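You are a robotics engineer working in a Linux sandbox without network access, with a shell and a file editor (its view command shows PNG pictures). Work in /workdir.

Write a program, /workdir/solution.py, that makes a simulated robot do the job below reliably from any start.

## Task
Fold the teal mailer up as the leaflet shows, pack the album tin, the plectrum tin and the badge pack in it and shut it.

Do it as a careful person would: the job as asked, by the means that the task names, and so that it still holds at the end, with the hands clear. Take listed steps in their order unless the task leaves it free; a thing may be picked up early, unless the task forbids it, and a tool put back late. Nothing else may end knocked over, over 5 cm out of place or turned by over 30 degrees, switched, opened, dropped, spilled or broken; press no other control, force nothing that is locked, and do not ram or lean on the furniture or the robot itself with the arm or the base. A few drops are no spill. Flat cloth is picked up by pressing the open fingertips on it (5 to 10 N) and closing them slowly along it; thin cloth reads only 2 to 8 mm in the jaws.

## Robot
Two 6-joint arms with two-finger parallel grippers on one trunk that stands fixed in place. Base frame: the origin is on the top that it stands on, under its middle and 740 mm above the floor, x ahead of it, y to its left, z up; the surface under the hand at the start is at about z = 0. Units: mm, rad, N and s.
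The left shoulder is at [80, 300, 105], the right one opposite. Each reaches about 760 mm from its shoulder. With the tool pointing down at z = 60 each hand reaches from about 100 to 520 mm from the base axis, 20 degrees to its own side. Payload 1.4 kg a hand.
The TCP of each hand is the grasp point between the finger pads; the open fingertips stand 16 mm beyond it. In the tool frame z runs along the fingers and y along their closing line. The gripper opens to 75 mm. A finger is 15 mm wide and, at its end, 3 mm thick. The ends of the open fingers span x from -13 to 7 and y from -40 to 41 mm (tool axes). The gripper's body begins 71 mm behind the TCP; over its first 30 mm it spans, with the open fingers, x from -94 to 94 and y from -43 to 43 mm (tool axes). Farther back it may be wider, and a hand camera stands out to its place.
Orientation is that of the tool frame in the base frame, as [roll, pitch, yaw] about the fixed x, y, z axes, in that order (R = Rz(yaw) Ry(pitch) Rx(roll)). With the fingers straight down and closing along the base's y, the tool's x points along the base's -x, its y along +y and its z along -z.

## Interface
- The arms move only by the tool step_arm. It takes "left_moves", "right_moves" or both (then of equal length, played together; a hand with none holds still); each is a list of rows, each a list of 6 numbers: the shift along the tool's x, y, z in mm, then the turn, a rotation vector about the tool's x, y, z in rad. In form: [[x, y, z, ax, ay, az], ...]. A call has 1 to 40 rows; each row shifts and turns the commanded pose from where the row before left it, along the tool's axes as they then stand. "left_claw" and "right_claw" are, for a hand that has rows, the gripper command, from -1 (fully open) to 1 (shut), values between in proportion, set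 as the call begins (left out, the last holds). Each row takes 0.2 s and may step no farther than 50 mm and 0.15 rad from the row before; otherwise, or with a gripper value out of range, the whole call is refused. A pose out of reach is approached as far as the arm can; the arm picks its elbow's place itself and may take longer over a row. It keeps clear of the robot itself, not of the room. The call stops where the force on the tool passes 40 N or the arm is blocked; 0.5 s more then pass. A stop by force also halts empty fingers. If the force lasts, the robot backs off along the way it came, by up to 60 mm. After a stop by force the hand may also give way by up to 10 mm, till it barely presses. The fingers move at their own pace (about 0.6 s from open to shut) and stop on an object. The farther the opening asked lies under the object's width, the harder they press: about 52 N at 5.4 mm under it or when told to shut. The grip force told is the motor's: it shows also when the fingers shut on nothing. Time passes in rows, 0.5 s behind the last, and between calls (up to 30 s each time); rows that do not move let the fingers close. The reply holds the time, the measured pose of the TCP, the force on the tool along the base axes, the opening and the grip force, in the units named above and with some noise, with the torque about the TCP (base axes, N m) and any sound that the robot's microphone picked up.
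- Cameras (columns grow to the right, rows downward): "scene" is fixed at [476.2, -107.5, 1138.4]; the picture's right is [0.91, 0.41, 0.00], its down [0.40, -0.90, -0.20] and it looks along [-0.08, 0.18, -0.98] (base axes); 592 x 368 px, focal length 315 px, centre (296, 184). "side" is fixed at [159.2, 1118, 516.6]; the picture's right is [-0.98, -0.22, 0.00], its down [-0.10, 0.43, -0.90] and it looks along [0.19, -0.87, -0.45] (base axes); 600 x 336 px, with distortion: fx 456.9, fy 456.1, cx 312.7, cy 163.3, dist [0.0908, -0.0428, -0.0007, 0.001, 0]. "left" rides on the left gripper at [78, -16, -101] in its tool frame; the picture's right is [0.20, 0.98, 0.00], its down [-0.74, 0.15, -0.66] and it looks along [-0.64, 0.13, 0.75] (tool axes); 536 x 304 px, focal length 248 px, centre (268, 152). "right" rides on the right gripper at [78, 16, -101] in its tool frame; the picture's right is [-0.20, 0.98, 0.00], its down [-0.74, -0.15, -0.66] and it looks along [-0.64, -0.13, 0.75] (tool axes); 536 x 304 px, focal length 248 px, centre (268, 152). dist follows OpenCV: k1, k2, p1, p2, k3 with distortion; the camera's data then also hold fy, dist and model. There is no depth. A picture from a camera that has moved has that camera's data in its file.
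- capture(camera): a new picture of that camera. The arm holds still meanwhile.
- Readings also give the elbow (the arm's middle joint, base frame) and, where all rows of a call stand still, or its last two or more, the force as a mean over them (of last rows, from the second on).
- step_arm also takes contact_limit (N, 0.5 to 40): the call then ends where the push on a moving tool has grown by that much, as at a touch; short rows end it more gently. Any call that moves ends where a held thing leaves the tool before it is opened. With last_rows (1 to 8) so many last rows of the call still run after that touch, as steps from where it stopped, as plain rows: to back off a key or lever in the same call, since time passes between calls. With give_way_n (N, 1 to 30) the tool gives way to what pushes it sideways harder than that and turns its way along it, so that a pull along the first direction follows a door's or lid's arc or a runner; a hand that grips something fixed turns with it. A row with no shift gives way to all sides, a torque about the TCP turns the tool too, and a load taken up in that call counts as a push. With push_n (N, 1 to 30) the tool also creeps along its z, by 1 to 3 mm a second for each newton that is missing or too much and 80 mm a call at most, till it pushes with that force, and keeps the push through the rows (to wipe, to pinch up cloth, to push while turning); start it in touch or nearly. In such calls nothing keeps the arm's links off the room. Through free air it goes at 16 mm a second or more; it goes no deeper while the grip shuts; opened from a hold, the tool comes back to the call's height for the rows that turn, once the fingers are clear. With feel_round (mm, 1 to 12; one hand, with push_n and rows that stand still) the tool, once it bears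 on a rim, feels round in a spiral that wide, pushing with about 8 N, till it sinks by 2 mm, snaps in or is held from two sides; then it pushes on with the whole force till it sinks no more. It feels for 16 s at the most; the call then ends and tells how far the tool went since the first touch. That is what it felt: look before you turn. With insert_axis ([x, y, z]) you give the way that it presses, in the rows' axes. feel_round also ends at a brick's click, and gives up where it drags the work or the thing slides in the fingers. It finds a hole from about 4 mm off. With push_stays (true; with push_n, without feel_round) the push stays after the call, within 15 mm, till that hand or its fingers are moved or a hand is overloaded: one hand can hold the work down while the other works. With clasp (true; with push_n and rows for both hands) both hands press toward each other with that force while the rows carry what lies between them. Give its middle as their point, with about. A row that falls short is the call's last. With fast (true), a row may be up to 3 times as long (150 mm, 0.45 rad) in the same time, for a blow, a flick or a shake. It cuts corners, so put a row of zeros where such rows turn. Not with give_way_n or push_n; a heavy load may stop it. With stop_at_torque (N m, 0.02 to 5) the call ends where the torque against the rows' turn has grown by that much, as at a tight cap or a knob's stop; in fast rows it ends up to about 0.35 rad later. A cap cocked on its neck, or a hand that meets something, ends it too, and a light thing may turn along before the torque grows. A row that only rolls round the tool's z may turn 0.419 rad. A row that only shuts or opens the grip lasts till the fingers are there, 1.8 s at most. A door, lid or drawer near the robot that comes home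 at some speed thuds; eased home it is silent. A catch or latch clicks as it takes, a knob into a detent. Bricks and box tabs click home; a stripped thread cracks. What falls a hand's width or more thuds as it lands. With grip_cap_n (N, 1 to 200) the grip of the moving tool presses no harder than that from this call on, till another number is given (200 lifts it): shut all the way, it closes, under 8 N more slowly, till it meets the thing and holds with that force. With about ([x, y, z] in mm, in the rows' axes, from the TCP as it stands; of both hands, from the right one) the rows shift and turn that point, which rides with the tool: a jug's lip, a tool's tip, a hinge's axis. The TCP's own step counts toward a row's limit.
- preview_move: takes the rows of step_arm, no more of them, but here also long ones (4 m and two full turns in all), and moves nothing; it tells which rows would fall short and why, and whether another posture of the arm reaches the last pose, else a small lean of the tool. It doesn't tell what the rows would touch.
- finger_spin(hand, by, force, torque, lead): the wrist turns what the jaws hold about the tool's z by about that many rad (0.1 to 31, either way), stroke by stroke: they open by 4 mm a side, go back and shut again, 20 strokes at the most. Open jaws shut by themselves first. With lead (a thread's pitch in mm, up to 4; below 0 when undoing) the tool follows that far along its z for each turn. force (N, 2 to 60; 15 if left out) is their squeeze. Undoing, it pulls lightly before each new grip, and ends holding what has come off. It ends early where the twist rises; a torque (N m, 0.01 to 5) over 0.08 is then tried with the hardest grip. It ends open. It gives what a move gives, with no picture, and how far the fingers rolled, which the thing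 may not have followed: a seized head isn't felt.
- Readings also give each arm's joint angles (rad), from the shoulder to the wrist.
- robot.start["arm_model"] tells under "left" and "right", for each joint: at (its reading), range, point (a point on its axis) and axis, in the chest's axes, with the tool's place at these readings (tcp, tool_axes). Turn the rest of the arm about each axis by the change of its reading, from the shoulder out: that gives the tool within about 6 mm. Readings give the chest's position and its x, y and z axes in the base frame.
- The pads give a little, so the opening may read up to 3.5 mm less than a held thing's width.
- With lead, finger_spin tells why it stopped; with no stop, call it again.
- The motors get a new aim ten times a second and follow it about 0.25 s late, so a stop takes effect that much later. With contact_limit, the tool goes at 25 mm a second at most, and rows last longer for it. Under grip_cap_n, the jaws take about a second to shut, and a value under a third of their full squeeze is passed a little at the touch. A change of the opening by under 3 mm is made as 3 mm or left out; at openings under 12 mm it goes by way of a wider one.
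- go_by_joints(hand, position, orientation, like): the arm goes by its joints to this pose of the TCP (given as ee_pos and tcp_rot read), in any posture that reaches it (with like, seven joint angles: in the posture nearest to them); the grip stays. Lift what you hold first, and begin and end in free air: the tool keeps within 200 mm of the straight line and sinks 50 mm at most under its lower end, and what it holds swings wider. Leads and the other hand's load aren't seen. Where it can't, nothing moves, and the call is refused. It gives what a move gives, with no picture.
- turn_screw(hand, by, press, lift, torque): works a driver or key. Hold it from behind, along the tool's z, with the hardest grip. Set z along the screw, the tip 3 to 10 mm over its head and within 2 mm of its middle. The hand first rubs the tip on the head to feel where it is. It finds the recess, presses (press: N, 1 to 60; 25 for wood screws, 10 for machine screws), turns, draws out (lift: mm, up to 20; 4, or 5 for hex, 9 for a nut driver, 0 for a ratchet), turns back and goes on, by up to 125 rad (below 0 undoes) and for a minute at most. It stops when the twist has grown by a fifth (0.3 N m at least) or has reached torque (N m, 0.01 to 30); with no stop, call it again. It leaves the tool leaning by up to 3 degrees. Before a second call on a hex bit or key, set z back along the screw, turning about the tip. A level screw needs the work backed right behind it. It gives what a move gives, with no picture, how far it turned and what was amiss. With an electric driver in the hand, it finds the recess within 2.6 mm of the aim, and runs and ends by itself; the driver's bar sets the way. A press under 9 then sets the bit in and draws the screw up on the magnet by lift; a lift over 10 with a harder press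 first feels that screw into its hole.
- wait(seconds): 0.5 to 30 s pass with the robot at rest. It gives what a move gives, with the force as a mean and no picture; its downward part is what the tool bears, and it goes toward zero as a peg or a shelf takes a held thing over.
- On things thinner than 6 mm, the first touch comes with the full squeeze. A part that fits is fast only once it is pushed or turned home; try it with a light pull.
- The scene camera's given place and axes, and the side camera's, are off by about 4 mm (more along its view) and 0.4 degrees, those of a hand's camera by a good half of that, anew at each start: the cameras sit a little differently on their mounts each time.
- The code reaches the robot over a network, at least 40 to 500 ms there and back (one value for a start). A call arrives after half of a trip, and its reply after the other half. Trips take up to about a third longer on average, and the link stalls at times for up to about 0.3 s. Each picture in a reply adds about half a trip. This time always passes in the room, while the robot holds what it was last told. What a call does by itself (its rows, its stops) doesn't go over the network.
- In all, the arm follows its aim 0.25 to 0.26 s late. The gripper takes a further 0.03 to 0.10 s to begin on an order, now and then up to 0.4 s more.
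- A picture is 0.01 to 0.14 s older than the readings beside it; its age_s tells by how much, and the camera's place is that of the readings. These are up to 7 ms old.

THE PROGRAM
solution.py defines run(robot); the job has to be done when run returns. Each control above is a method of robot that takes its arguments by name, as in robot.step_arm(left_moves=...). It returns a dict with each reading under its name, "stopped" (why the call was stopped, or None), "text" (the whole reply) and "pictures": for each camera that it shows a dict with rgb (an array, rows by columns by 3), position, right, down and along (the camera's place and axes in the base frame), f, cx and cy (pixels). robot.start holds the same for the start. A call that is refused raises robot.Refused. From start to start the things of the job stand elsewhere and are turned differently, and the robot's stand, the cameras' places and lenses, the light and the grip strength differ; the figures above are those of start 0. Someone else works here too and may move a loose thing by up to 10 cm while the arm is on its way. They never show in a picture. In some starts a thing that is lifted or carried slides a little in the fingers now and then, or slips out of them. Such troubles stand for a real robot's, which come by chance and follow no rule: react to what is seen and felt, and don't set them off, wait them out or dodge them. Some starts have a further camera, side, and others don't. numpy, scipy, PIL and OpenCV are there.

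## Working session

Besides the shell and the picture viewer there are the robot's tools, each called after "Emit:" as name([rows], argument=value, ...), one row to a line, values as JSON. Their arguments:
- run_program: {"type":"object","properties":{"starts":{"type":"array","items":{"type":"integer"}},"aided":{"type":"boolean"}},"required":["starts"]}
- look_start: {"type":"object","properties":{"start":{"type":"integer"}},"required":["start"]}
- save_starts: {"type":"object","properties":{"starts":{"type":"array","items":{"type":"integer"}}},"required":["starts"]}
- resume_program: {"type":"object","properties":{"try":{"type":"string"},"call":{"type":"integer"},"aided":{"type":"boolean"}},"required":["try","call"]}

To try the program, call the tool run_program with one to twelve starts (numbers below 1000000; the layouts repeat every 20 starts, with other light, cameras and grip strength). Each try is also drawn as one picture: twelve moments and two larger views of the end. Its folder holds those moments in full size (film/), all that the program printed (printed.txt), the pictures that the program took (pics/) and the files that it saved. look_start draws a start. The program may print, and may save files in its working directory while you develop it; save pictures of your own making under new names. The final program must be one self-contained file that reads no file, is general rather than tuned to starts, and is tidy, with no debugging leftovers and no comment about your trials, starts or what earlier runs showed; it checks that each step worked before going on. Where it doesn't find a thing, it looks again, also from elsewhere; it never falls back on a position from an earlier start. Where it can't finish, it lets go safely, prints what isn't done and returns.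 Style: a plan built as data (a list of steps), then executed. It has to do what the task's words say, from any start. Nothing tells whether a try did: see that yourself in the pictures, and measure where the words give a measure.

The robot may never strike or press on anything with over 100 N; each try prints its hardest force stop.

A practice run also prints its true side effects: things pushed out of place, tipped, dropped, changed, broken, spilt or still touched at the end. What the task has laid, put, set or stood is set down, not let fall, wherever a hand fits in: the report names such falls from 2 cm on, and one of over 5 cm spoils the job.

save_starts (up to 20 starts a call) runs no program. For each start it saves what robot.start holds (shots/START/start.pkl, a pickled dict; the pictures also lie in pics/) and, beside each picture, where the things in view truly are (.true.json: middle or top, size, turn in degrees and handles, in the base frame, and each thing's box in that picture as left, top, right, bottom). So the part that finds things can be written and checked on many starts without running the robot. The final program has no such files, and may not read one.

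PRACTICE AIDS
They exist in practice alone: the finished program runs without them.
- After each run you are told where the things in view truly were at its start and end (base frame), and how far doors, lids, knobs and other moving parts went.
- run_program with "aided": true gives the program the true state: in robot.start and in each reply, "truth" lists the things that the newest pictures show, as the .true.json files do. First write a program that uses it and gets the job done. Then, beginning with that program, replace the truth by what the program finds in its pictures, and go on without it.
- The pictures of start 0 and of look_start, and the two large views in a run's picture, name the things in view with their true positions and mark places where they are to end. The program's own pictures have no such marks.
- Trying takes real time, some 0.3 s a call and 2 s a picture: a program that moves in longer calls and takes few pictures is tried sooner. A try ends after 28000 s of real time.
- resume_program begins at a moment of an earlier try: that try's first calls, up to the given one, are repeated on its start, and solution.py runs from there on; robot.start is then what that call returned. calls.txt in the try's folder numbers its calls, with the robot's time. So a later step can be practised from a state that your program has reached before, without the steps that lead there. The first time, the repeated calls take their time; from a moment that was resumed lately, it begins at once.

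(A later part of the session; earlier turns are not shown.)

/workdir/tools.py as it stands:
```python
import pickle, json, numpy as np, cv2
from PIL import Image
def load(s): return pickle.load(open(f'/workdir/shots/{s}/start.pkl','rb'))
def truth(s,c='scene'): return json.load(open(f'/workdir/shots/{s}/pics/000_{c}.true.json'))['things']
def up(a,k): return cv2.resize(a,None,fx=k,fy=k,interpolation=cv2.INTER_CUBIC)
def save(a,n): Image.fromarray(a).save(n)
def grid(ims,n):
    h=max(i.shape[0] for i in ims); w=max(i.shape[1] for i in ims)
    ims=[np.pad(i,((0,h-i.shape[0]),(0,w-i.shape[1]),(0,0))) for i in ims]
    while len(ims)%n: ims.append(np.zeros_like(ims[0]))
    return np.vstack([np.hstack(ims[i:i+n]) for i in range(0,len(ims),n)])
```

View /workdir/tmp/c.png

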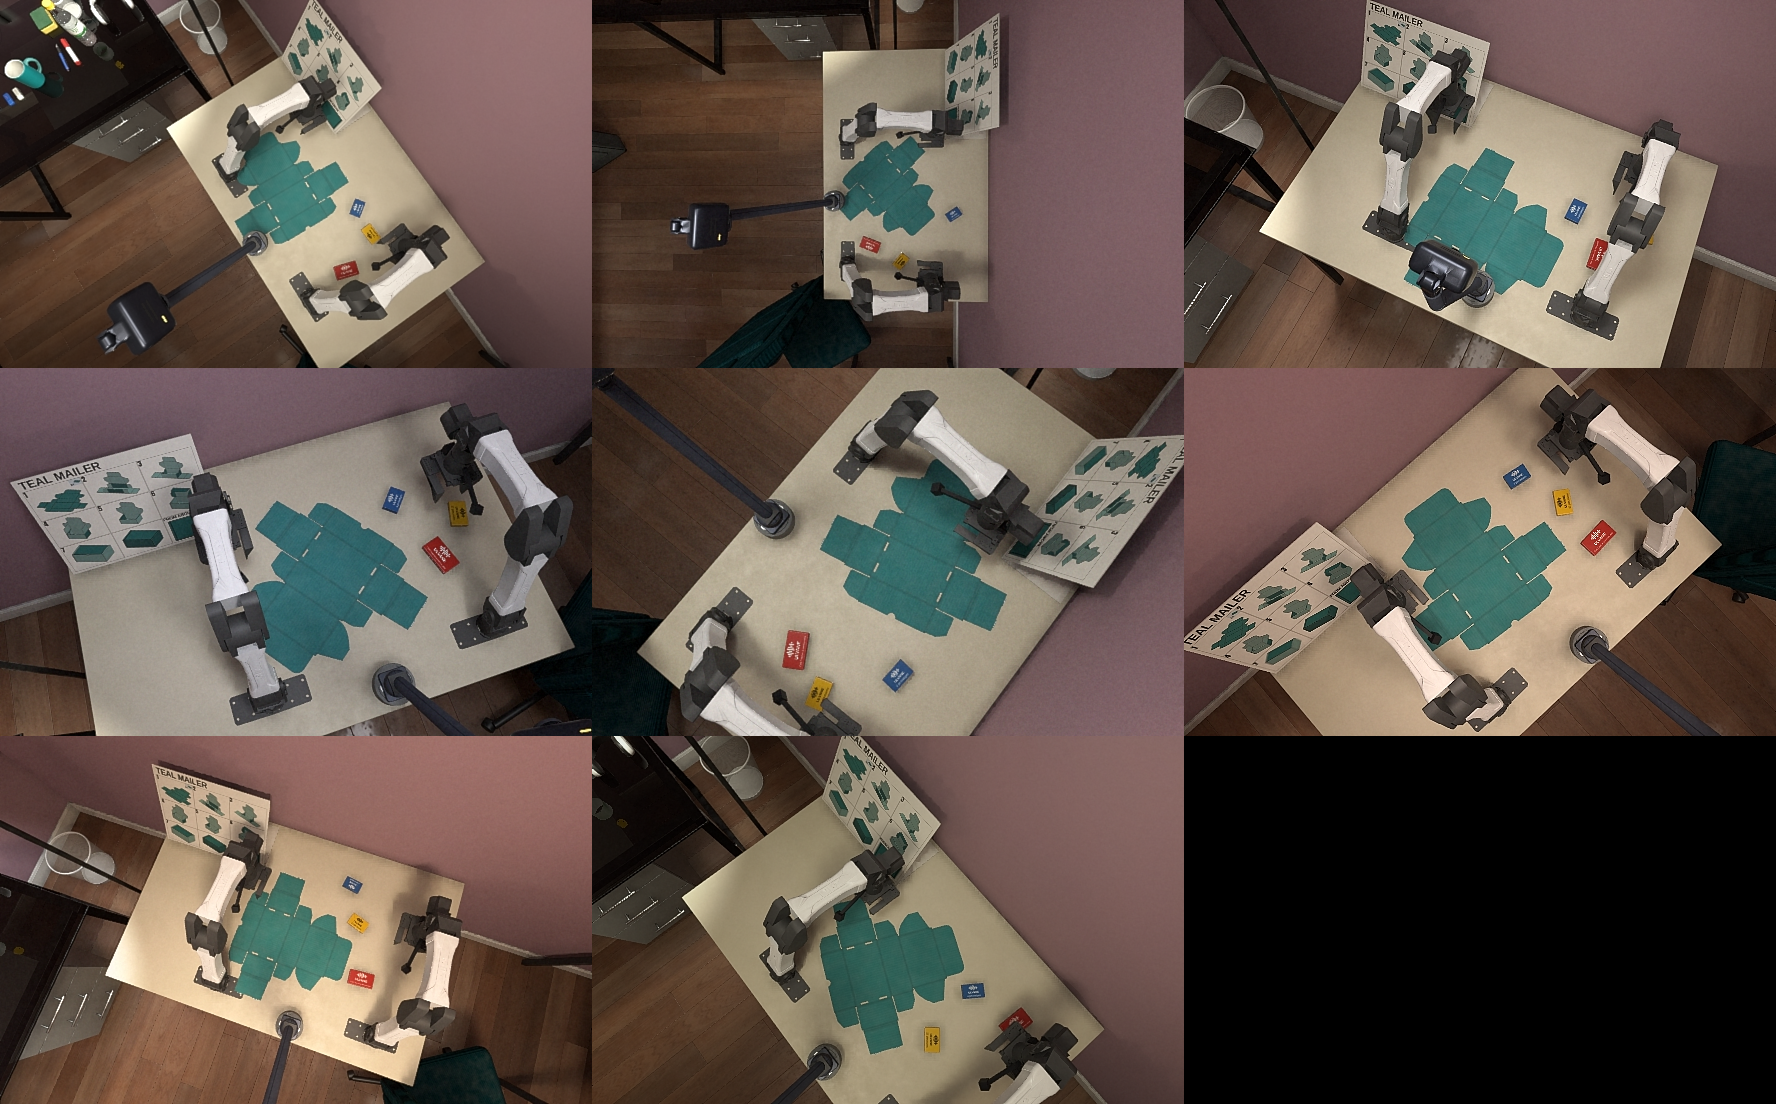

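```bash
cd /workdir; python3 -c "
from tools import *
import os,collections
A=collections.defaultdict(lambda: collections.defaultdict(list))
for s in range(20):
    T={}
    for c in ['scene','left','right','side']:
        for t in truth(s,c): T[t['name']]=t
    m=T['teal mailer']; 
    ax=np.array(T['teal mailer back wall']['axis'][:2]) if 'teal mailer back wall' in T else None
    # refine the yaw
    far=[n for n in T if 'inner wall' in n]
    a=np.radians(m['yaw'])
    if len(far)==2:
        v=np.array(T['teal mailer right inner wall']['centre'])-T['teal mailer left inner wall']['centre']; a=np.arctan2(v[1],v[0])
    R=np.array([[np.cos(a),-np.sin(a),0],[np.sin(a),np.cos(a),0],[0,0,1]]); c=np.array(m['centre'])*[1,1,0]
    for n,t in T.items():
        if 'mailer' not in n: continue
        for k in ['centre','pivot','top']:
            if k in t: A[n][k].append(R.T@(np.array(t[k])-c))
        if 'handles' in t: A[n]['h'].append(R.T@(np.array(t['handles'][0])-c))
        if 'axis' in t: A[n]['axis'].append(R.T@np.array(t['axis']))
        if 'shut_open' in t: A[n]['so'].append(t['shut_open'])
np.set_printoptions(precision=1,suppress=True)
for n in sorted(A): print(n,len(A[n].get('centre',[])),{k:np.mean(v,0) for k,v in A[n].items()})
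"
cat > tmp/rect.py <<'E'
import sys; sys.path.insert(0,'/workdir')
from tools import *
def proj(p,P):
    d=P-p['position']; x=d@p['right']; y=d@p['down']; z=d@p['along']
    return p['cx']+p['f']*x/z, p['cy']+p['f']*y/z
ims=[]
for s in [5,17,16,19]:
    d=load(s); T={t['name']:t for t in truth(s)}
    m=T['teal mailer']; v=np.array(T['teal mailer right inner wall']['centre'])-T['teal mailer left inner wall']['centre']; a=np.arctan2(v[1],v[0])
    R=np.array([[np.cos(a),-np.sin(a),0],[np.sin(a),np.cos(a),0],[0,0,1]]); c=np.array(m['centre'])*[1,1,0]
    X,Y=np.meshgrid(np.arange(-270,270,.6),np.arange(330,-150,-.6))
    P=np.stack([X,Y,3+0*X],-1)@R.T+c
    u,v=proj(d['pictures']['scene'],P)
    ims.append(cv2.remap(d['pictures']['scene']['rgb'],(u-.5).astype('f4'),(v-.5).astype('f4'),cv2.INTER_CUBIC))
save(grid(ims,2),'tmp/a.png')
E
python3 tmp/rect.py
```

```text
mailer leaflet 8 {'centre': array([-19.8, 154.3, 133. ])}
teal mailer 20 {'centre': array([0., 0., 2.])}
teal mailer back wall 17 {'centre': array([ 0.1, 95.6,  2. ]), 'pivot': array([ 0., 59.,  2.]), 'axis': array([1., 0., 0.]), 'so': array([90.,  0.])}
teal mailer front wall 11 {'centre': array([ -0.1, -95.2,   2. ]), 'pivot': array([ -0.1, -59. ,   2. ]), 'axis': array([-1., -0.,  0.]), 'so': array([90.,  0.])}
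teal mailer inside 0 {'top': array([0. , 4.1, 3. ])}
teal mailer left back ear 17 {'centre': array([-121.4,   94.2,    2. ]), 'pivot': array([-94.8,  96.2,   2. ]), 'h': array([-141.8,   90.4,    2. ]), 'axis': array([-0.,  1.,  0.]), 'so': array([90.,  0.])}
teal mailer left front ear 14 {'centre': array([-121.4,  -94. ,    2. ]), 'pivot': array([-95.1, -96.1,   2. ]), 'h': array([-141.9,  -90. ,    2. ]), 'axis': array([-0.,  1.,  0.]), 'so': array([90.,  0.])}
teal mailer left inner wall 12 {'centre': array([-214. ,    0.1,    2. ]), 'pivot': array([-178.2,    0.3,    2. ]), 'h': array([-242.5,    0.2,    2. ]), 'axis': array([-0.,  1.,  0.]), 'so': array([90.,  0.])}
teal mailer left lid wing 15 {'centre': array([-114.2,  189.4,    2. ]), 'pivot': array([-87.1, 187.9,   2. ]), 'h': array([-143. ,  200.4,    2. ]), 'axis': array([-0.,  1.,  0.]), 'so': array([90.,  0.])}
teal mailer left outer wall 13 {'centre': array([-135.1,    0.1,    2. ]), 'pivot': array([-98.4,   0. ,   2. ]), 'axis': array([-0.,  1.,  0.]), 'so': array([90.,  0.])}
teal mailer left wall top 12 {'centre': array([-175.,    0.,    2.]), 'pivot': array([-171.3,    0. ,    2. ]), 'axis': array([-0.,  1.,  0.]), 'so': array([90.,  0.])}
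teal mailer lid 13 {'centre': array([ -0.1, 189.4,   2. ]), 'pivot': array([ -0.1, 131.8,   2. ]), 'axis': array([1., 0., 0.]), 'so': array([90.,  0.])}
teal mailer right back ear 12 {'centre': array([121.4,  94. ,   2. ]), 'pivot': array([95. , 96.2,  2. ]), 'h': array([142.1,  90. ,   2. ]), 'axis': array([ 0., -1.,  0.]), 'so': array([90.,  0.])}
teal mailer right front ear 12 {'centre': array([121. , -94.4,   2. ]), 'pivot': array([ 94.7, -96.4,   2. ]), 'h': array([141.7, -90.4,   2. ]), 'axis': array([ 0., -1.,  0.]), 'so': array([90.,  0.])}
teal mailer right inner wall 13 {'centre': array([214.1,  -0.3,   2. ]), 'pivot': array([177.9,  -0.3,   2. ]), 'h': array([242.3,  -0.5,   2. ]), 'axis': array([ 0., -1.,  0.]), 'so': array([90.,  0.])}
teal mailer right lid wing 13 {'centre': array([114.4, 189.1,   2. ]), 'pivot': array([ 87.1, 187.8,   2. ]), 'h': array([143.1, 200.3,   2. ]), 'axis': array([ 0., -1.,  0.]), 'so': array([90.,  0.])}
teal mailer right outer wall 12 {'centre': array([134.8,  -0.3,   2. ]), 'pivot': array([98.4, -0.2,  2. ]), 'axis': array([ 0., -1.,  0.]), 'so': array([90.,  0.])}
teal mailer right wall top 14 {'centre': array([174.8,  -0.3,   2. ]), 'pivot': array([171.3,  -0.3,   2. ]), 'axis': array([ 0., -1.,  0.]), 'so': array([90.,  0.])}
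teal mailer tuck flap 12 {'centre': array([  0. , 279.7,   2. ]), 'pivot': array([  0. , 246.6,   2. ]), 'h': array([ -0.1, 304.8,   2. ]), 'axis': array([1., 0., 0.]), 'so': array([90.,  0.])}Traceback (most recent call last):
  File "/workdir/tmp/rect.py", line 9, in <module>
    m=T['teal mailer']; v=np.array(T['teal mailer right inner wall']['centre'])-T['teal mailer left inner wall']['centre']; a=np.arctan2(v[1],v[0])
                                                                                ~^^^^^^^^^^^^^^^^^^^^^^^^^^^^^^^
KeyError: 'teal mailer left inner wall'
```

View /workdir/tmp/a.png

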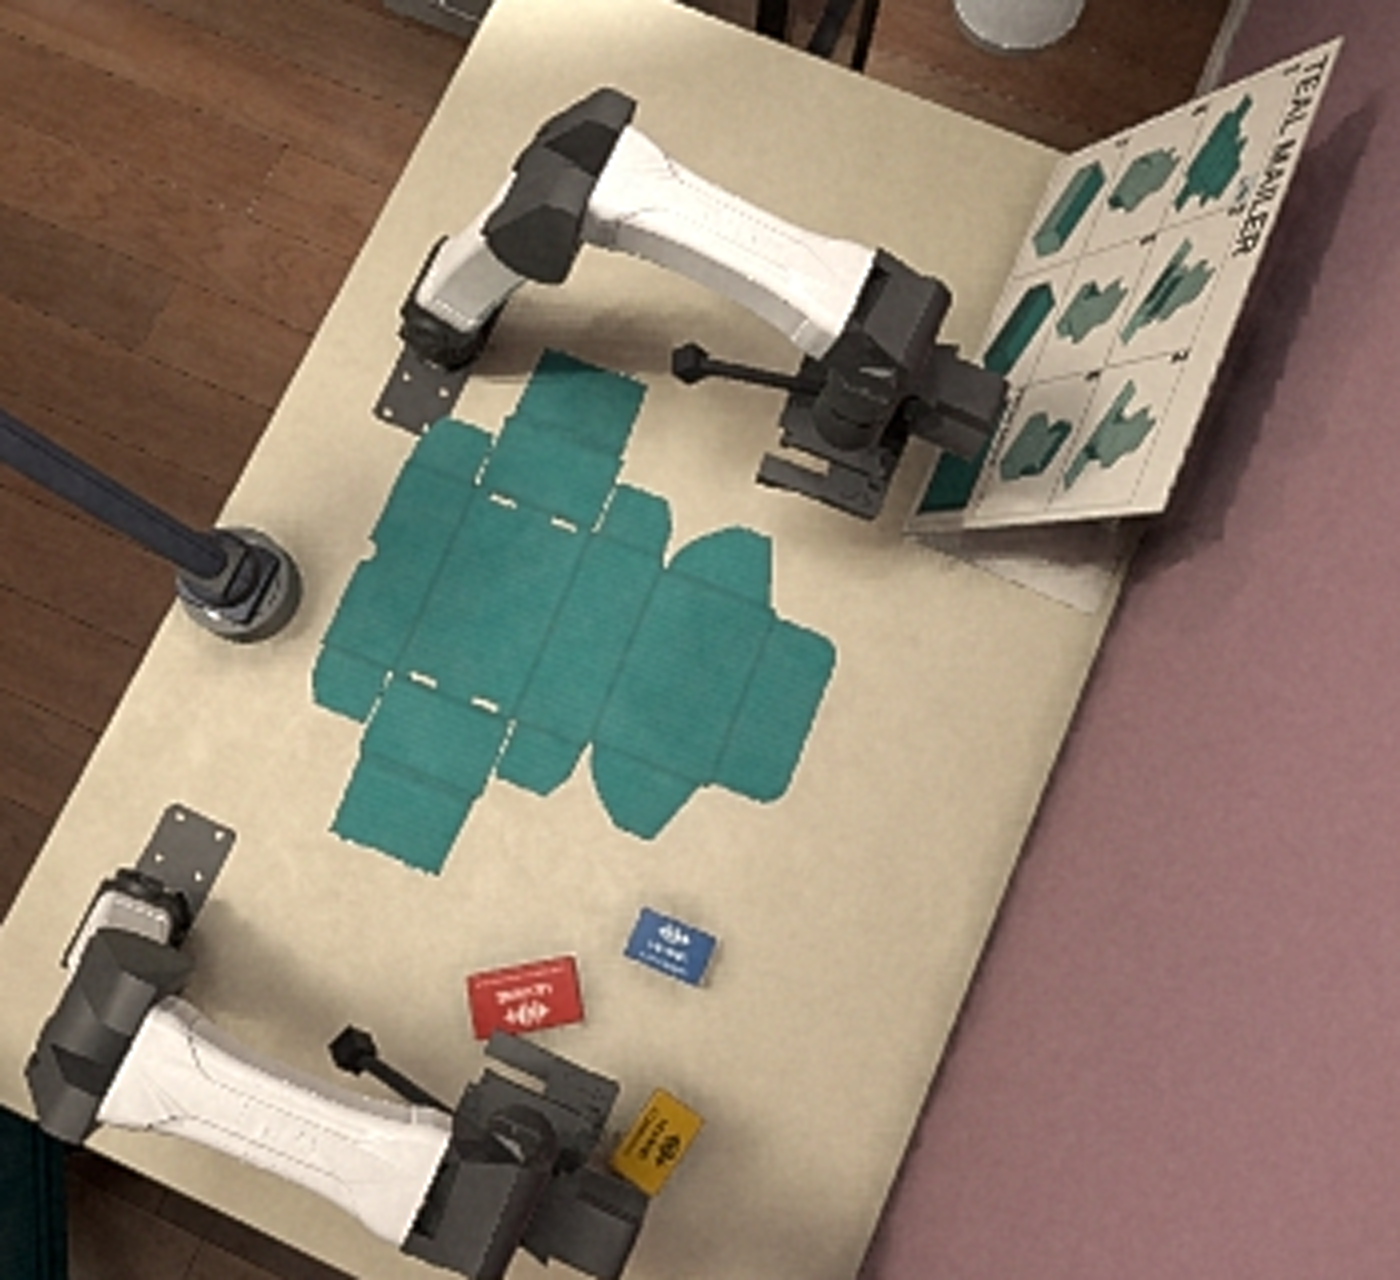

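```bash
cd /workdir; cat > tmp/rect.py <<'E'
import sys; sys.path.insert(0,'/workdir')
from tools import *
def proj(p,P):
    d=P-p['position']; x=d@p['right']; y=d@p['down']; z=d@p['along']
    return p['cx']+p['f']*x/z, p['cy']+p['f']*y/z
ims=[]
for s in [5,17,16,19]:
    d=load(s); T={t['name']:t for t in truth(s)}
    m=T['teal mailer']; a=np.radians(m['yaw'])
    R=np.array([[np.cos(a),-np.sin(a),0],[np.sin(a),np.cos(a),0],[0,0,1]]); c=np.array(m['centre'])*[1,1,0]
    X,Y=np.meshgrid(np.arange(-270,270,.6),np.arange(330,-150,-.6))
    P=np.stack([X,Y,3+0*X],-1)@R.T+c
    u,v=proj(d['pictures']['scene'],P)
    ims.append(cv2.remap(d['pictures']['scene']['rgb'],(u-.5).astype('f4'),(v-.5).astype('f4'),cv2.INTER_CUBIC))
save(grid(ims,2),'tmp/a.png')
save(grid([load(s)['pictures']['side']['rgb'] for s in range(12)],3),'tmp/c.png')
E
python3 tmp/rect.py; grep -h -o '"name": "mailer leaflet"[^}]*' shots/*/pics/*.true.json | head -12
```

```text
"name": "mailer leaflet", "centre": [629.0, 455.0, 133.0], "size": [420.0, 193.0, 265.0], "yaw": -90.0, "tilt": 0, "foot_top_z": [0.0, 265.0], "box": [180, 163, 528, 304]
"name": "mailer leaflet", "centre": [629.0, 455.0, 133.0], "size": [420.0, 193.0, 265.0], "yaw": -90.0, "tilt": 0, "foot_top_z": [0.0, 265.0]
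"name": "mailer leaflet", "centre": [629.0, 455.0, 133.0], "size": [420.0, 193.0, 265.0], "yaw": -90.0, "tilt": 0, "foot_top_z": [0.0, 265.0], "box": [338, 16, 402, 155]
"name": "mailer leaflet", "centre": [629.0, 455.0, 133.0], "size": [420.0, 193.0, 265.0], "yaw": -90.0, "tilt": 0, "foot_top_z": [0.0, 265.0], "box": [-11, 87, 250, 342]
"name": "mailer leaflet", "centre": [629.0, 455.0, 133.0], "size": [420.0, 193.0, 265.0], "yaw": -90.0, "tilt": 0, "foot_top_z": [0.0, 265.0], "box": [187, 162, 533, 304]
"name": "mailer leaflet", "centre": [629.0, 455.0, 133.0], "size": [420.0, 193.0, 265.0], "yaw": -90.0, "tilt": 0, "foot_top_z": [0.0, 265.0]
"name": "mailer leaflet", "centre": [629.0, 455.0, 133.0], "size": [420.0, 193.0, 265.0], "yaw": -90.0, "tilt": 0, "foot_top_z": [0.0, 265.0], "box": [197, 200, 287, 344]
"name": "mailer leaflet", "centre": [629.0, 455.0, 133.0], "size": [420.0, 193.0, 265.0], "yaw": -90.0, "tilt": 0, "foot_top_z": [0.0, 265.0], "box": [4, 94, 262, 290]
"name": "mailer leaflet", "centre": [629.0, 405.0, 133.0], "size": [420.0, 193.0, 265.0], "yaw": -90.0, "tilt": 0, "foot_top_z": [0.0, 265.0], "box": [164, 173, 521, 304]
"name": "mailer leaflet", "centre": [629.0, 405.0, 133.0], "size": [420.0, 193.0, 265.0], "yaw": -90.0, "tilt": 0, "foot_top_z": [0.0, 265.0]
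"name": "mailer leaflet", "centre": [629.0, 405.0, 133.0], "size": [420.0, 193.0, 265.0], "yaw": -90.0, "tilt": 0, "foot_top_z": [0.0, 265.0], "box": [281, 0, 382, 134]
"name": "mailer leaflet", "centre": [629.0, 405.0, 133.0], "size": [420.0, 193.0, 265.0], "yaw": -90.0, "tilt": 0, "foot_top_z": [0.0, 265.0], "box": [88, 110, 243, 285]
```

View /workdir/tmp/a.png

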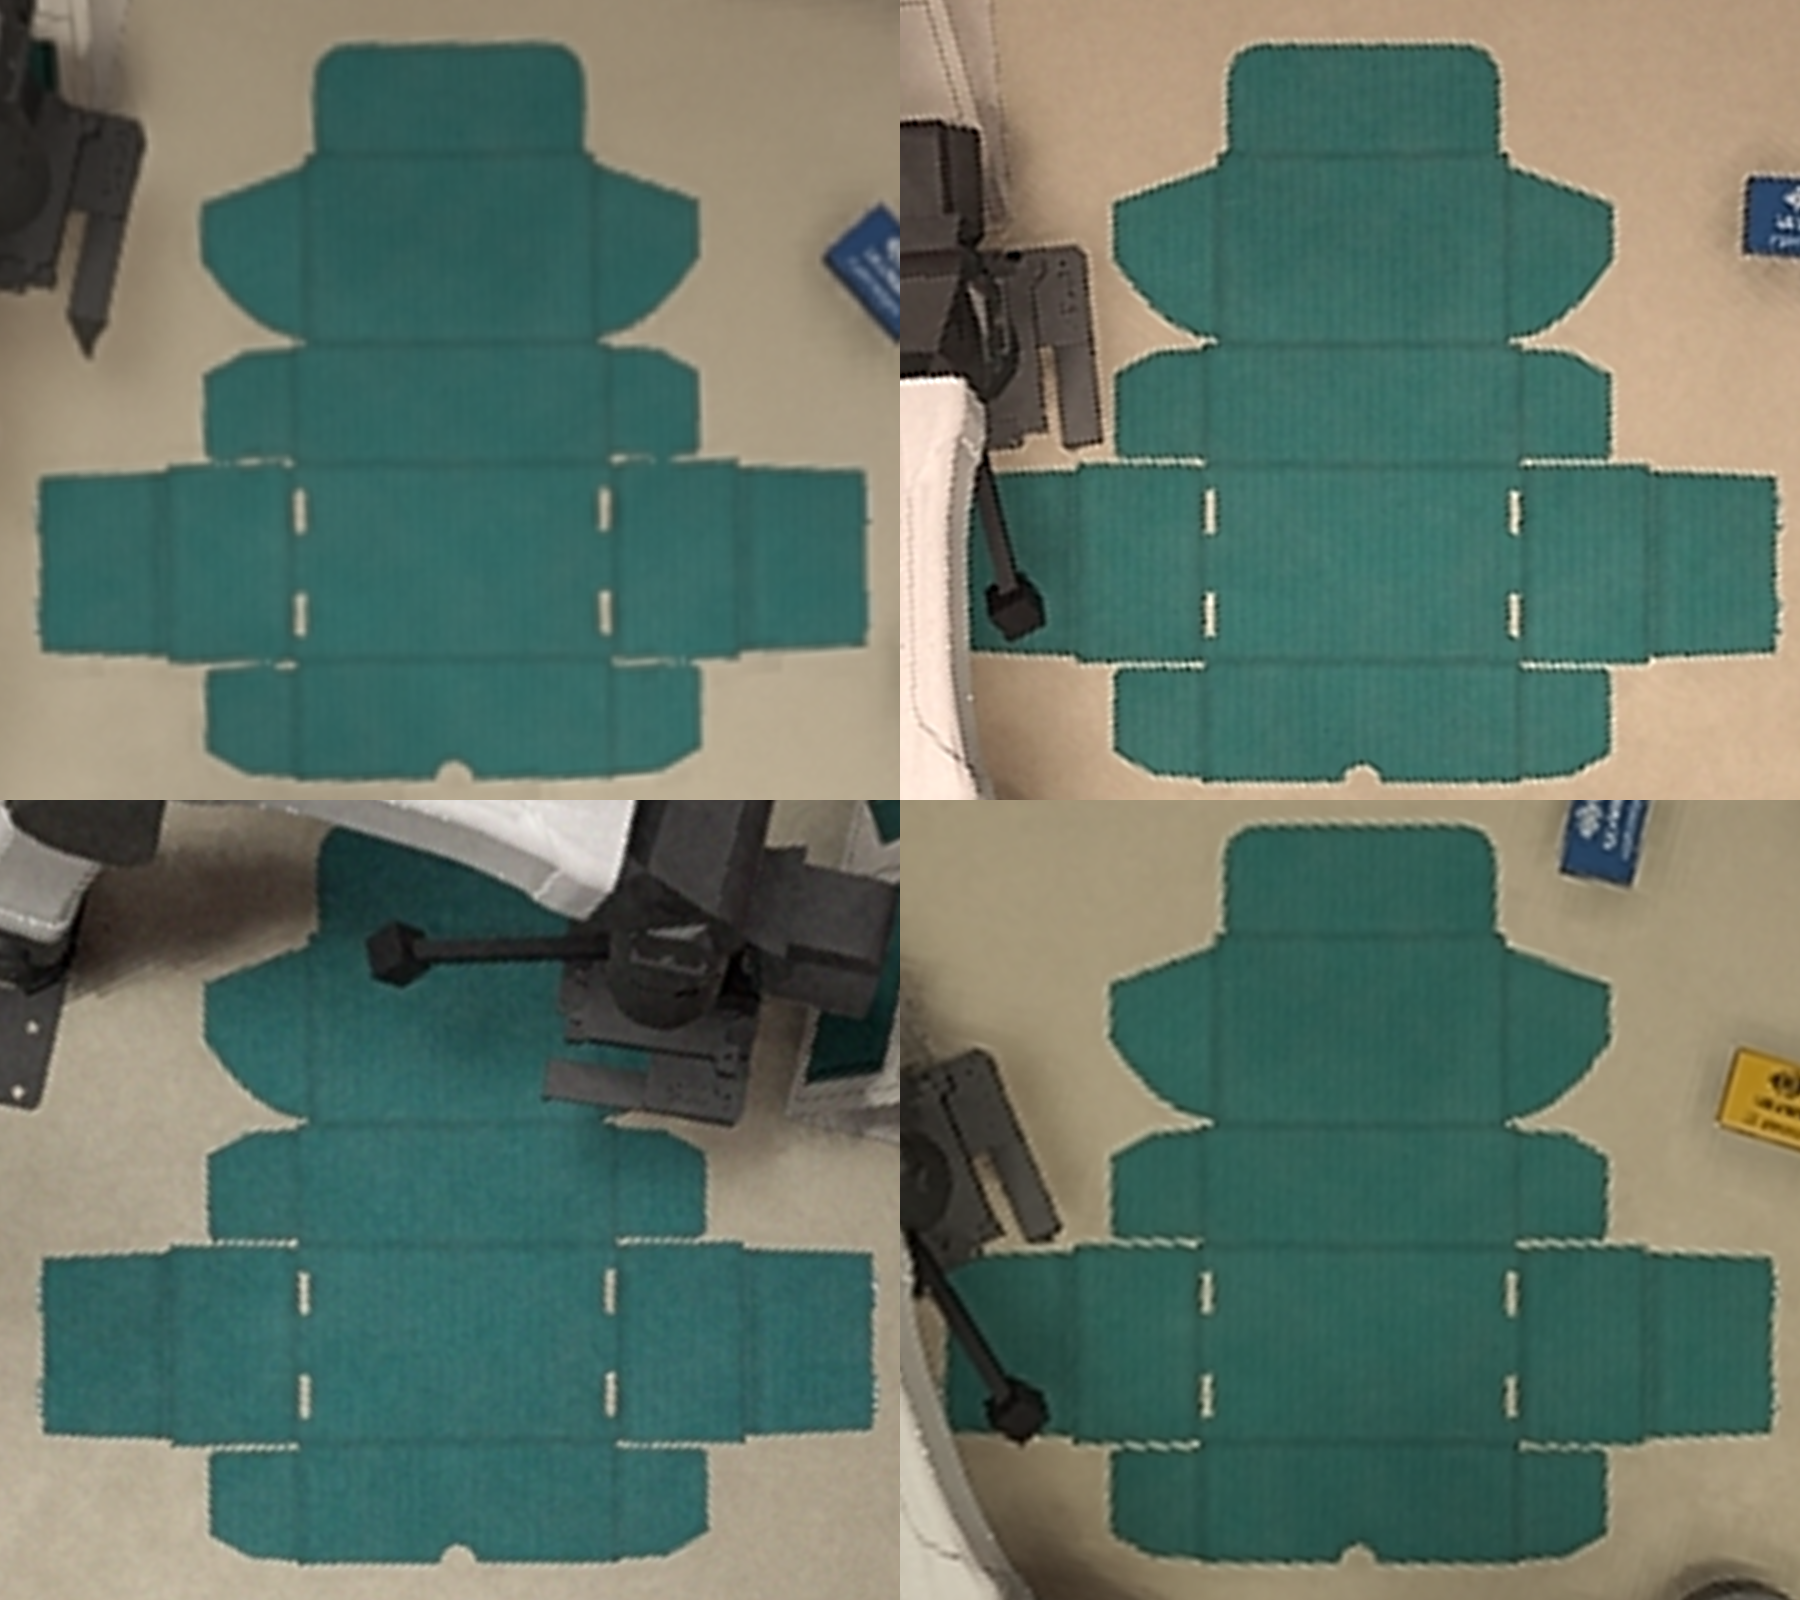

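View /workdir/tmp/c.png

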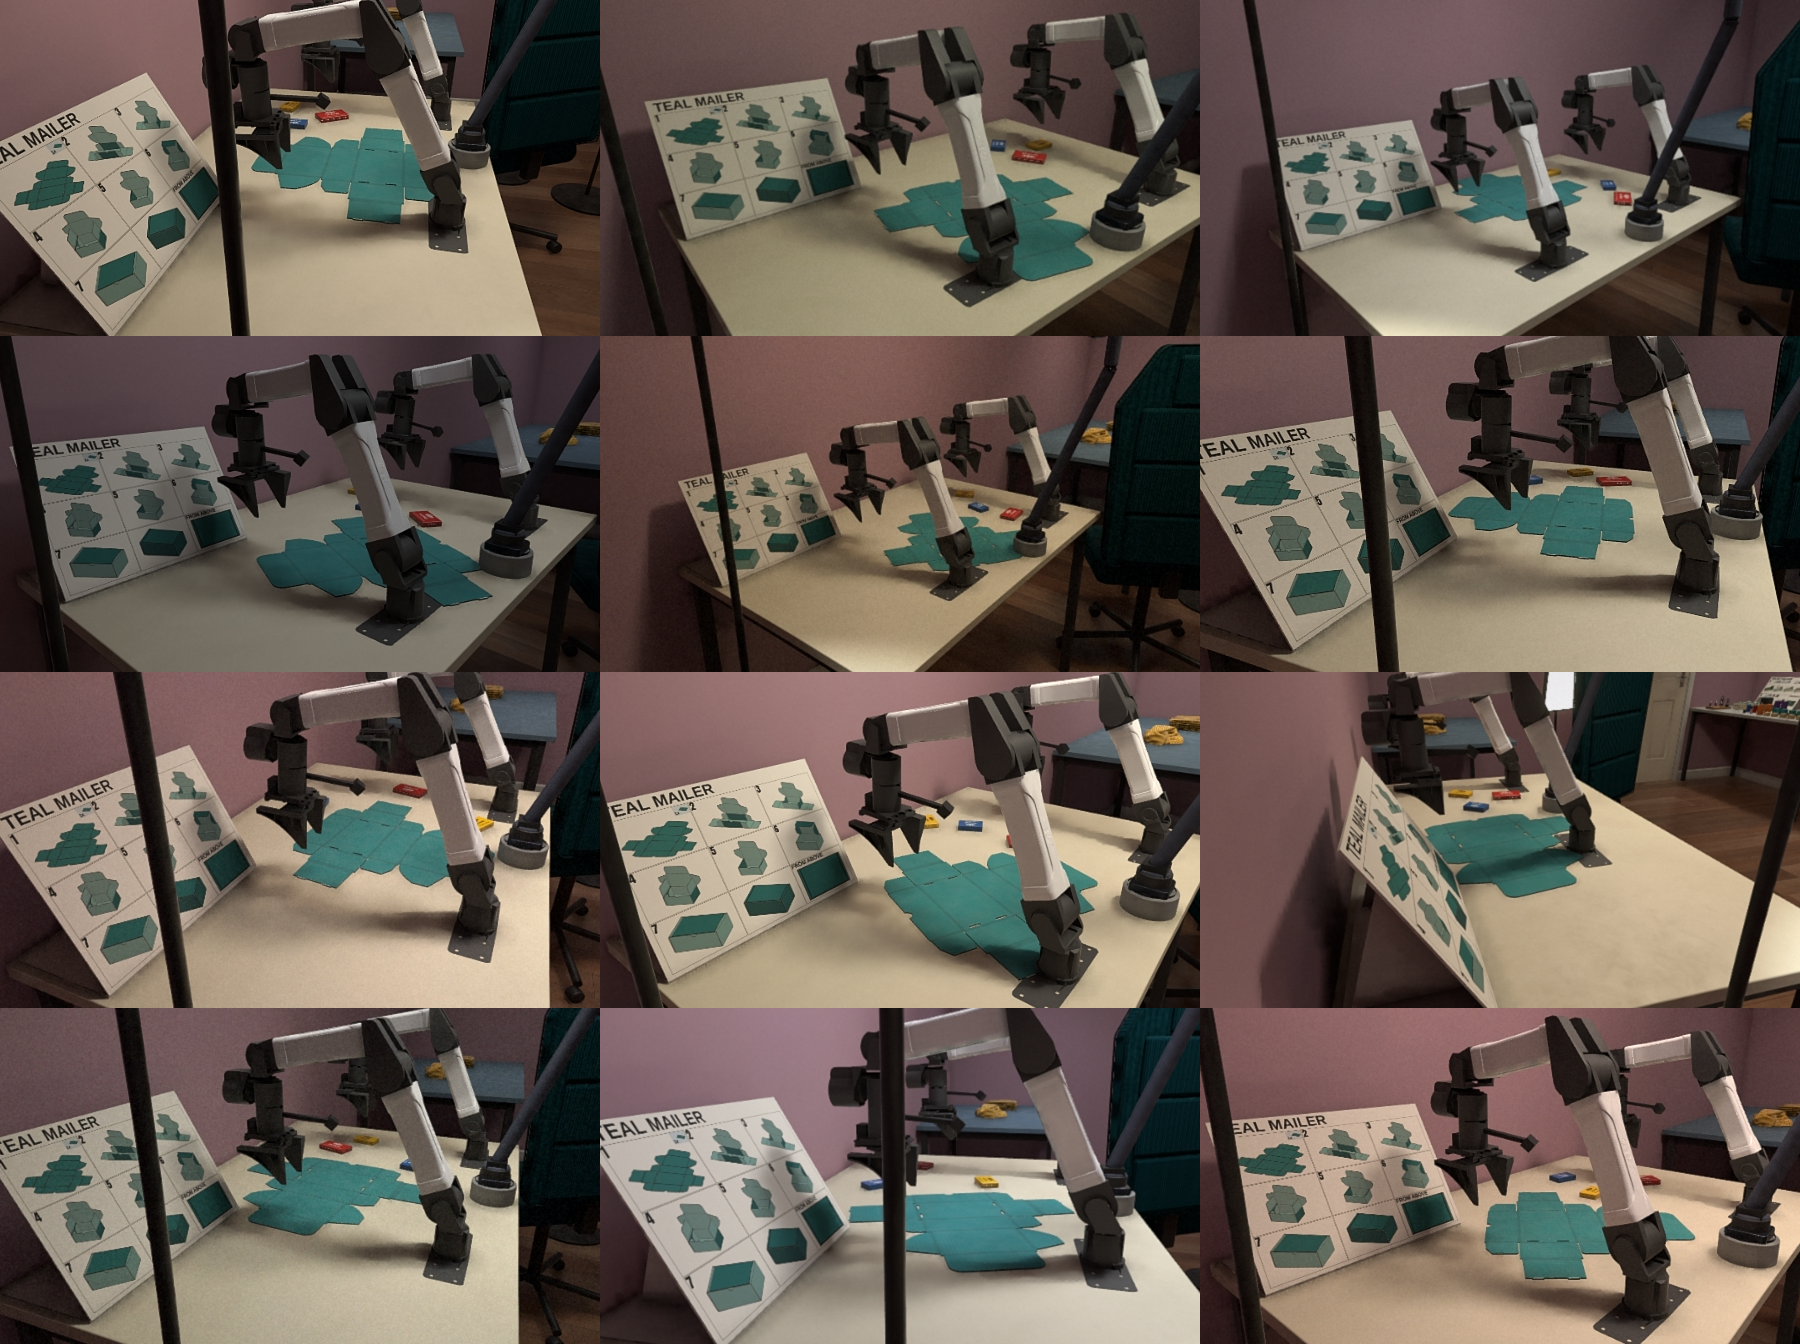

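```bash
cd /workdir; pip list 2>/dev/null | head -30; cat > kin.py <<'E'
import numpy as np
from scipy.spatial.transform import Rotation as Rot
def rv(v): return Rot.from_rotvec(v).as_matrix()
def logR(R): return Rot.from_matrix(R).as_rotvec()
def unit(v):
    v=np.asarray(v,float); return v/np.linalg.norm(v)
def rodr(a,t):
    K=np.array([[0,-a[2],a[1]],[a[2],0,-a[0]],[-a[1],a[0],0]]); return np.eye(3)+np.sin(t)*K+(1-np.cos(t))*K@K
class Kin:
    def __init__(s,m,chest=(0,0,105)):
        k=[0,1,3,4,5,6]
        s.at=np.array(m['at'])[k]; s.rng=np.array(m['range'])[k]
        s.pt=np.array(m['point'])[k]+chest; s.ax=np.array([unit(m['axis'][i]) for i in k])
        s.tcp=np.array(m['tcp'])+chest
        U,_,V=np.linalg.svd(np.array(m['tool_axes']).T); s.R0=U@V
    def fk(s,q,full=False):
        R=np.eye(3); t=np.zeros(3); P=[];A=[]
        for i in range(6):
            P.append(R@s.pt[i]+t); A.append(R@s.ax[i])
            r=rodr(s.ax[i],q[i]-s.at[i]); t=t+R@(s.pt[i]-r@s.pt[i]); R=R@r
        p=R@s.tcp+t; Rt=R@s.R0
        if full: return p,Rt,np.array(P),np.array(A)
        return p,Rt
    def jac(s,q):
        p,R,P,A=s.fk(q,True); return np.vstack([np.cross(A,p-P).T,A.T])
    def ik(s,p,R,q=None,lim=True):
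        q=s.at.copy() if q is None else np.array(q,float)
        for it in range(60):
            p0,R0,P,A=s.fk(q,True)
            e=np.r_[p-p0,200*logR(R@R0.T)]
            if np.abs(e).max()<.05: break
            J=np.vstack([np.cross(A,p0-P).T,200*A.T])
            d=J.T@np.linalg.solve(J@J.T+25*np.eye(6),e)
            q=q+d*min(1,.4/np.abs(d).max())
            if lim: q=np.clip(q,s.rng[:,0],s.rng[:,1])
        return q,np.linalg.norm(e)
    def margin(s,q): return np.minimum(q-s.rng[:,0],s.rng[:,1]-q)
def frame(z,y):
    z=unit(z); y=np.asarray(y,float); y=unit(y-z*(y@z)); return np.column_stack([np.cross(y,z),y,z])
E
python3 -c "
from tools import *; from kin import *
d=load(0); K=Kin(d['arm_model']['right'])
np.set_printoptions(precision=2,suppress=True,linewidth=150)
# reach map: tool tilt outward (deg) vs radius and height
for z in [16,60,100,150,200,250]:
  print('z',z)
  for r in [120,160,200,250,300,350,400,450,500,550,600,650]:
    ok=[]
    for t in range(-60,95,5):
        a=np.radians(t); R=frame([np.sin(a),0,-np.cos(a)],[0,1,0])
        q,e=K.ik(np.array([60+r,-300,z]),R)
        if e<1: ok.append(t)
    print('  r',r,(min(ok),max(ok)) if ok else None,end='')
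  print()
"

```

```text
z 16
  r 120 (-60, 40)  r 160 (-55, 50)  r 200 (-45, 55)  r 250 (-35, 55)  r 300 (-25, 65)  r 350 (-20, 75)  r 400 (-10, 80)  r 450 (0, 85)  r 500 (10, 85)  r 550 (20, 90)  r 600 (30, 90)  r 650 (45, 90)
z 60
  r 120 (-50, 45)  r 160 (-40, 55)  r 200 (-35, 65)  r 250 (-25, 65)  r 300 (-20, 70)  r 350 (-15, 85)  r 400 (-5, 85)  r 450 (5, 90)  r 500 (15, 90)  r 550 (25, 90)  r 600 (35, 90)  r 650 (45, 90)
z 100
  r 120 (-30, 50)  r 160 (-25, 60)  r 200 (-25, 70)  r 250 (-20, 75)  r 300 (-10, 80)  r 350 (-5, 90)  r 400 (0, 90)  r 450 (10, 90)  r 500 (20, 90)  r 550 (30, 90)  r 600 (40, 90)  r 650 (50, 90)
z 150
  r 120 (0, 60)  r 160 (-5, 65)  r 200 (-5, 75)  r 250 (-5, 90)  r 300 (0, 90)  r 350 (5, 90)  r 400 (10, 90)  r 450 (15, 90)  r 500 (25, 90)  r 550 (35, 90)  r 600 (45, 90)  r 650 (55, 90)
z 200
  r 120 (20, 70)  r 160 (10, 75)  r 200 (10, 85)  r 250 (10, 90)  r 300 (10, 90)  r 350 (10, 90)  r 400 (15, 90)  r 450 (25, 90)  r 500 (30, 90)  r 550 (40, 90)  r 600 (50, 90)  r 650 (60, 90)
z 250
  r 120 (35, 80)  r 160 (25, 85)  r 200 (20, 90)  r 250 (20, 90)  r 300 (20, 90)  r 350 (20, 90)  r 400 (25, 90)  r 450 (30, 90)  r 500 (40, 90)  r 550 (50, 90)  r 600 (60, 90)  r 650 (65, 90)
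```

```bash
cd /workdir; cat > lib.py <<'E'
import numpy as np, time, pickle
from kin import *
np.set_printoptions(precision=1,suppress=True,linewidth=170)
def rpy(a): return Rot.from_euler('xyz',a).as_matrix()
H=('left','right')
class Bot:
    def __init__(s,robot):
        s.r=robot; s.last=robot.start
        s.cmd={h:s.meas(h) for h in H}
        am=robot.start.get('arm_model') or pickle.load(open('/workdir/shots/0/start.pkl','rb'))['arm_model']
        s.kin={h:Kin(am[h]) for h in H}
    def meas(s,h): return np.array(s.last[h+'_ee_pos']),rpy(s.last[h+'_tcp_rot'])
    def q(s,h): return np.array(s.last[h+'_joint angles'])[[0,1,3,4,5,6]]
    def rows(s,h,way,step,astep):
        p,R=s.cmd[h]; out=[]
        for (p1,R1) in way:
            p1=np.array(p1,float); w=logR(R.T@R1)
            n=max(1,int(np.ceil(max(np.linalg.norm(p1-p)/step,np.linalg.norm(w)/astep))))
            for i in range(n):
                Ri=R@rv(w*i/n); out.append([*(Ri.T@(p1-p)/n),*(w/n)])
            p,R=p1,R1
        s.cmd[h]=(p,R); return [[float(x) for x in r] for r in out]
    def move(s,left=None,right=None,step=30,astep=.12,hold=0,**kw):
        rows={h:s.rows(h,w,step,astep) for h,w in zip(H,(left,right)) if w is not None}
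        n=max(map(len,rows.values()))+hold
        for h in rows: rows[h]+=[[0.]*6]*(n-len(rows[h]))
        for i in range(0,n,40):
            s.last=s.r.step_arm(**{h+'_moves':rows[h][i:i+40] for h in rows},**kw)
            if s.last['stopped']: print('STOPPED',s.last['stopped']); break
        return s.last
    def show(s,h,tag=''):
        p,R=s.meas(h); pc,Rc=s.cmd[h]
        print(tag,h,'t',s.last['t'],'p',p,'err',p-pc,'aerr',np.degrees(logR(R@Rc.T)),'F',np.array(s.last[h+'_wrist_force']),'w',s.last[h+'_gripper_width'])
E
cat > solution.py <<'E'
import sys,os,time
sys.path.insert(0,'/workdir')
from lib import *
def run(robot):
    print(os.getcwd(),[a for a in dir(robot) if a[0]!='_'])
    b=Bot(robot); t0=time.time()
    print([k for k in robot.start])
    r=b.move(left=[b.cmd['left']],right=[b.cmd['right']]); print(r['text'],list(r['pictures']),time.time()-t0)
    for h in H: b.show(h)
    # look at the leaflet
    R=frame([1,0,.25],[0,1,0])
    r=b.move(left=[([380,380,200],frame([1,0,-1],[0,1,0])),([400,420,330],frame([1,0,.05],[0,1,0]))]); b.show('left');print(time.time()-t0)
    robot.capture(camera='left');print(time.time()-t0)
    b.move(left=[([330,100,160],frame([.6,-.5,-1],[.5,1,0]))],right=[([330,-120,250],frame([.6,.9,0],[-1,.7,0]))],left_claw=1)
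    for h in H: b.show(h)
    for c in ['left','right','scene','side']: r=robot.capture(camera=c)
    print(r['text'])
    b.move(left=[([330,60,120],frame([0,-.5,-1],[1,0,0]))],right=[([330,-120,230],frame([.2,.9,0.],[-1,.7,0]))],left_claw=1)
    for h in H: b.show(h)
    for c in ['left','right','scene','side']: r=robot.capture(camera=c)
    print(time.time()-t0)
E
```

```text
(no output)
```

Emit:
run_program(starts=[0], aided=true)

```text
start 0: the program ran to its end; ended at 11 s after 13 calls; force stops 0; side effects: none; picture: runs/002_start0/film.png
truly, at the start (base frame, mm): teal mailer middle [213.0, 84.0, 2.0], turned -88.0 degrees; album tin middle [390.0, -226.0, 8.0], turned -145.0 degrees; teal mailer inside top [217.0, 84.0, 3.0], turned -88.0 degrees; plectrum tin middle [542.0, -287.0, 8.0], turned -101.0 degrees; badge pack middle [487.0, -135.0, 8.0], turned 1.0 degrees; teal mailer left lid wing middle [398.0, 205.0, 2.0], turned to 0.0 degrees (shut 90.0, open 0.0); teal mailer left back ear middle [302.0, 209.0, 2.0], turned to 0.0 degrees (shut 90.0, open 0.0); teal mailer left inner wall middle [205.0, 298.0, 2.0], turned to 0.0 degrees (shut 90.0, open 0.0); teal mailer left wall top middle [206.0, 259.0, 2.0], turned to 0.0 degrees (shut 90.0, open 0.0); teal mailer lid middle [402.0, 91.0, 2.0], turned to -0.0 degrees (shut 90.0, open 0.0); teal mailer left outer wall middle [208.0, 219.0, 2.0], turned to -0.0 degrees (shut 90.0, open 0.0); teal mailer tuck flap middle [492.0, 94.0, 2.0], turned to -0.0 degrees (shut 90.0, open 0.0); teal mailer back wall middle [308.0, 87.0, 2.0], turned to -0.0 degrees (shut 90.0, open 0.0); teal mailer right inner wall middle [220.0, -130.0, 2.0], turned to 0.0 degrees (shut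 90.0, open 0.0); teal mailer right lid wing middle [406.0, -23.0, 2.0], turned to 0.0 degrees (shut 90.0, open 0.0); teal mailer right wall top middle [219.0, -91.0, 2.0], turned to 0.0 degrees (shut 90.0, open 0.0)
truly, at the end (base frame, mm): teal mailer middle [213.0, 84.0, 2.0], turned -88.0 degrees; album tin middle [390.0, -226.0, 8.0], turned -145.0 degrees; teal mailer inside top [217.0, 84.0, 3.0], turned -88.0 degrees; plectrum tin middle [542.0, -287.0, 8.0], turned -101.0 degrees; badge pack middle [487.0, -135.0, 8.0], turned 1.0 degrees; teal mailer back wall middle [308.0, 87.0, 2.0], turned to -0.0 degrees (shut 90.0, open 0.0); teal mailer lid middle [402.0, 91.0, 2.0], turned to -0.0 degrees (shut 90.0, open 0.0); teal mailer right back ear middle [311.0, -34.0, 2.0], turned to 0.0 degrees (shut 90.0, open 0.0); teal mailer right lid wing middle [406.0, -23.0, 2.0], turned to 0.0 degrees (shut 90.0, open 0.0); teal mailer left back ear middle [302.0, 209.0, 2.0], turned to 0.0 degrees (shut 90.0, open 0.0); teal mailer left lid wing middle [398.0, 205.0, 2.0], turned to 0.0 degrees (shut 90.0, open 0.0); teal mailer tuck flap middle [492.0, 94.0, 2.0], turned to -0.0 degrees (shut 90.0, open 0.0); teal mailer right outer wall middle [218.0, -51.0, 2.0], turned to -0.0 degrees (shut 90.0, open 0.0); teal mailer left outer wall middle [208.0, 219.0, 2.0], turned to -0.0 degrees (shut 90.0, open 0.0); teal mailer right wall top middle [219.0, -91.0, 2.0], turned to 0.0 degrees (shut 90.0, open 0.0); teal mailer front wall middle [117.0, 80.0, 2.0], turned to -0.0 degrees (shut 90.0, open 0.0)
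truly, parts that move: teal mailer left lid wing turns from 90 (shut) to 0 (open) degrees: 0 at the start, 0 to 0 on the way, 0 at the end; teal mailer left back ear turns from 90 (shut) to 0 (open) degrees: 0 at the start, 0 to 0 on the way, 0 at the end; teal mailer left inner wall turns from 90 (shut) to 0 (open) degrees: 0 at the start, 0 to 0 on the way, 0 at the end; teal mailer left wall top turns from 90 (shut) to 0 (open) degrees: 0 at the start, 0 to 0 on the way, 0 at the end; teal mailer lid turns from 90 (shut) to 0 (open) degrees: -0 at the start, -0 to -0 on the way, -0 at the end; teal mailer left outer wall turns from 90 (shut) to 0 (open) degrees: -0 at the start, -0 to -0 on the way, -0 at the end; teal mailer tuck flap turns from 90 (shut) to 0 (open) degrees: -0 at the start, -0 to -0 on the way, -0 at the end; teal mailer back wall turns from 90 (shut) to 0 (open) degrees: -0 at the start, -0 to -0 on the way, -0 at the end
/workdir/runs/002_start0 ['Refused', 'start']
['stopped', 'text', 't', 'left_ee_pos', 'left_tcp_rot', 'left_wrist_force', 'left_wrist_torque', 'left_gripper_width', 'left_gripper_force', 'left_joint angles', 'left_elbow', 'right_ee_pos', 'right_tcp_rot', 'right_wrist_force', 'right_wrist_torque', 'right_gripper_width', 'right_gripper_force', 'right_joint angles', 'right_elbow', 'chest position', 'chest axes', 'truth', 'pictures', 'arm_model']
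t: 0.8
left_ee_pos: [400.1, 294.5, 113.4]
left_tcp_rot: [-3.129, 0.0, -3.138]
left_wrist_force: [-0.1, -0.4, 0.1]
left_mean force: [-0.31, -0.36, -0.05]
left_wrist_torque: [-0.02, -0.02, 0.01]
left_gripper_width: 75.0
left_gripper_force: 0.1
left_joint angles: [0.009, 0.438, 0.0, 1.333, 1.368, 1.559, 0.012]
left_elbow: [192.0, 299.1, 344.2]
right_ee_pos: [398.0, -294.7, 120.9]
right_tcp_rot: [3.131, -0.023, -3.141]
right_wrist_force: [-0.1, -0.3, 0.0]
right_mean force: [-0.23, 0.1, -0.04]
right_wrist_torque: [-0.02, -0.01, 0.01]
right_gripper_width: 75.0
right_gripper_force: 0.2
right_joint angles: [0.01, 0.456, 0.0, 1.283, 1.426, 1.56, 0.01]
right_elbow: [196.0, -298.9, 341.9]
left joints allow a turn about the tool's z of: [2.094, -2.094]
right joints allow a turn about the tool's z of: [2.094, -2.094]
chest position: [-0.0, -0.1, 105.0]
chest axes: [[1.0, 0.0, 0.0], [0.0, 1.0, 0.0], [0.0, 0.0, 1.0]] [] 0.8365705013275146
 left t 0.8 p [400.1 294.5 113.4] err [ 0.1 -0.2 -0.1] aerr [0. 0. 0.] F [-0.1 -0.4  0.1] w 75.0
 right t 0.8 p [ 398.  -294.7  120.9] err [0.  0.3 0. ] aerr [-0.  -0.   0.1] F [-0.1 -0.3  0. ] w 75.0
 left t 4.1 p [401.  420.6 328.9] err [ 1.   0.6 -1.1] aerr [0.3 0.5 0.1] F [3.1 0.7 3.9] w 75.0
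3.907062292098999
4.538212537765503
 left t 8.0 p [331.5 102.5 157.1] err [ 1.5  2.5 -2.9] aerr [ 0.  -0.5 -0.1] F [-2.3  1.8 -1.1] w 0.0
 right t 8.0 p [ 333.1 -121.9  248.8] err [ 3.1 -1.9 -1.2] aerr [-0.4  0.4 -0.9] F [ 1.7 -0.1  2.8] w 75.0
taken
 left t 10.7 p [331.1  62.4 119.5] err [ 1.1  2.4 -0.5] aerr [ 0.1 -0.3  0.9] F [-4.9  3.8 -2.5] w 0.0
 right t 10.7 p [ 327.9 -119.4  227. ] err [-2.1  0.6 -3. ] aerr [-0.2  0.5 -0.3] F [-2.9  1.4 -1.4] w 75.0
16.92159414291382
```

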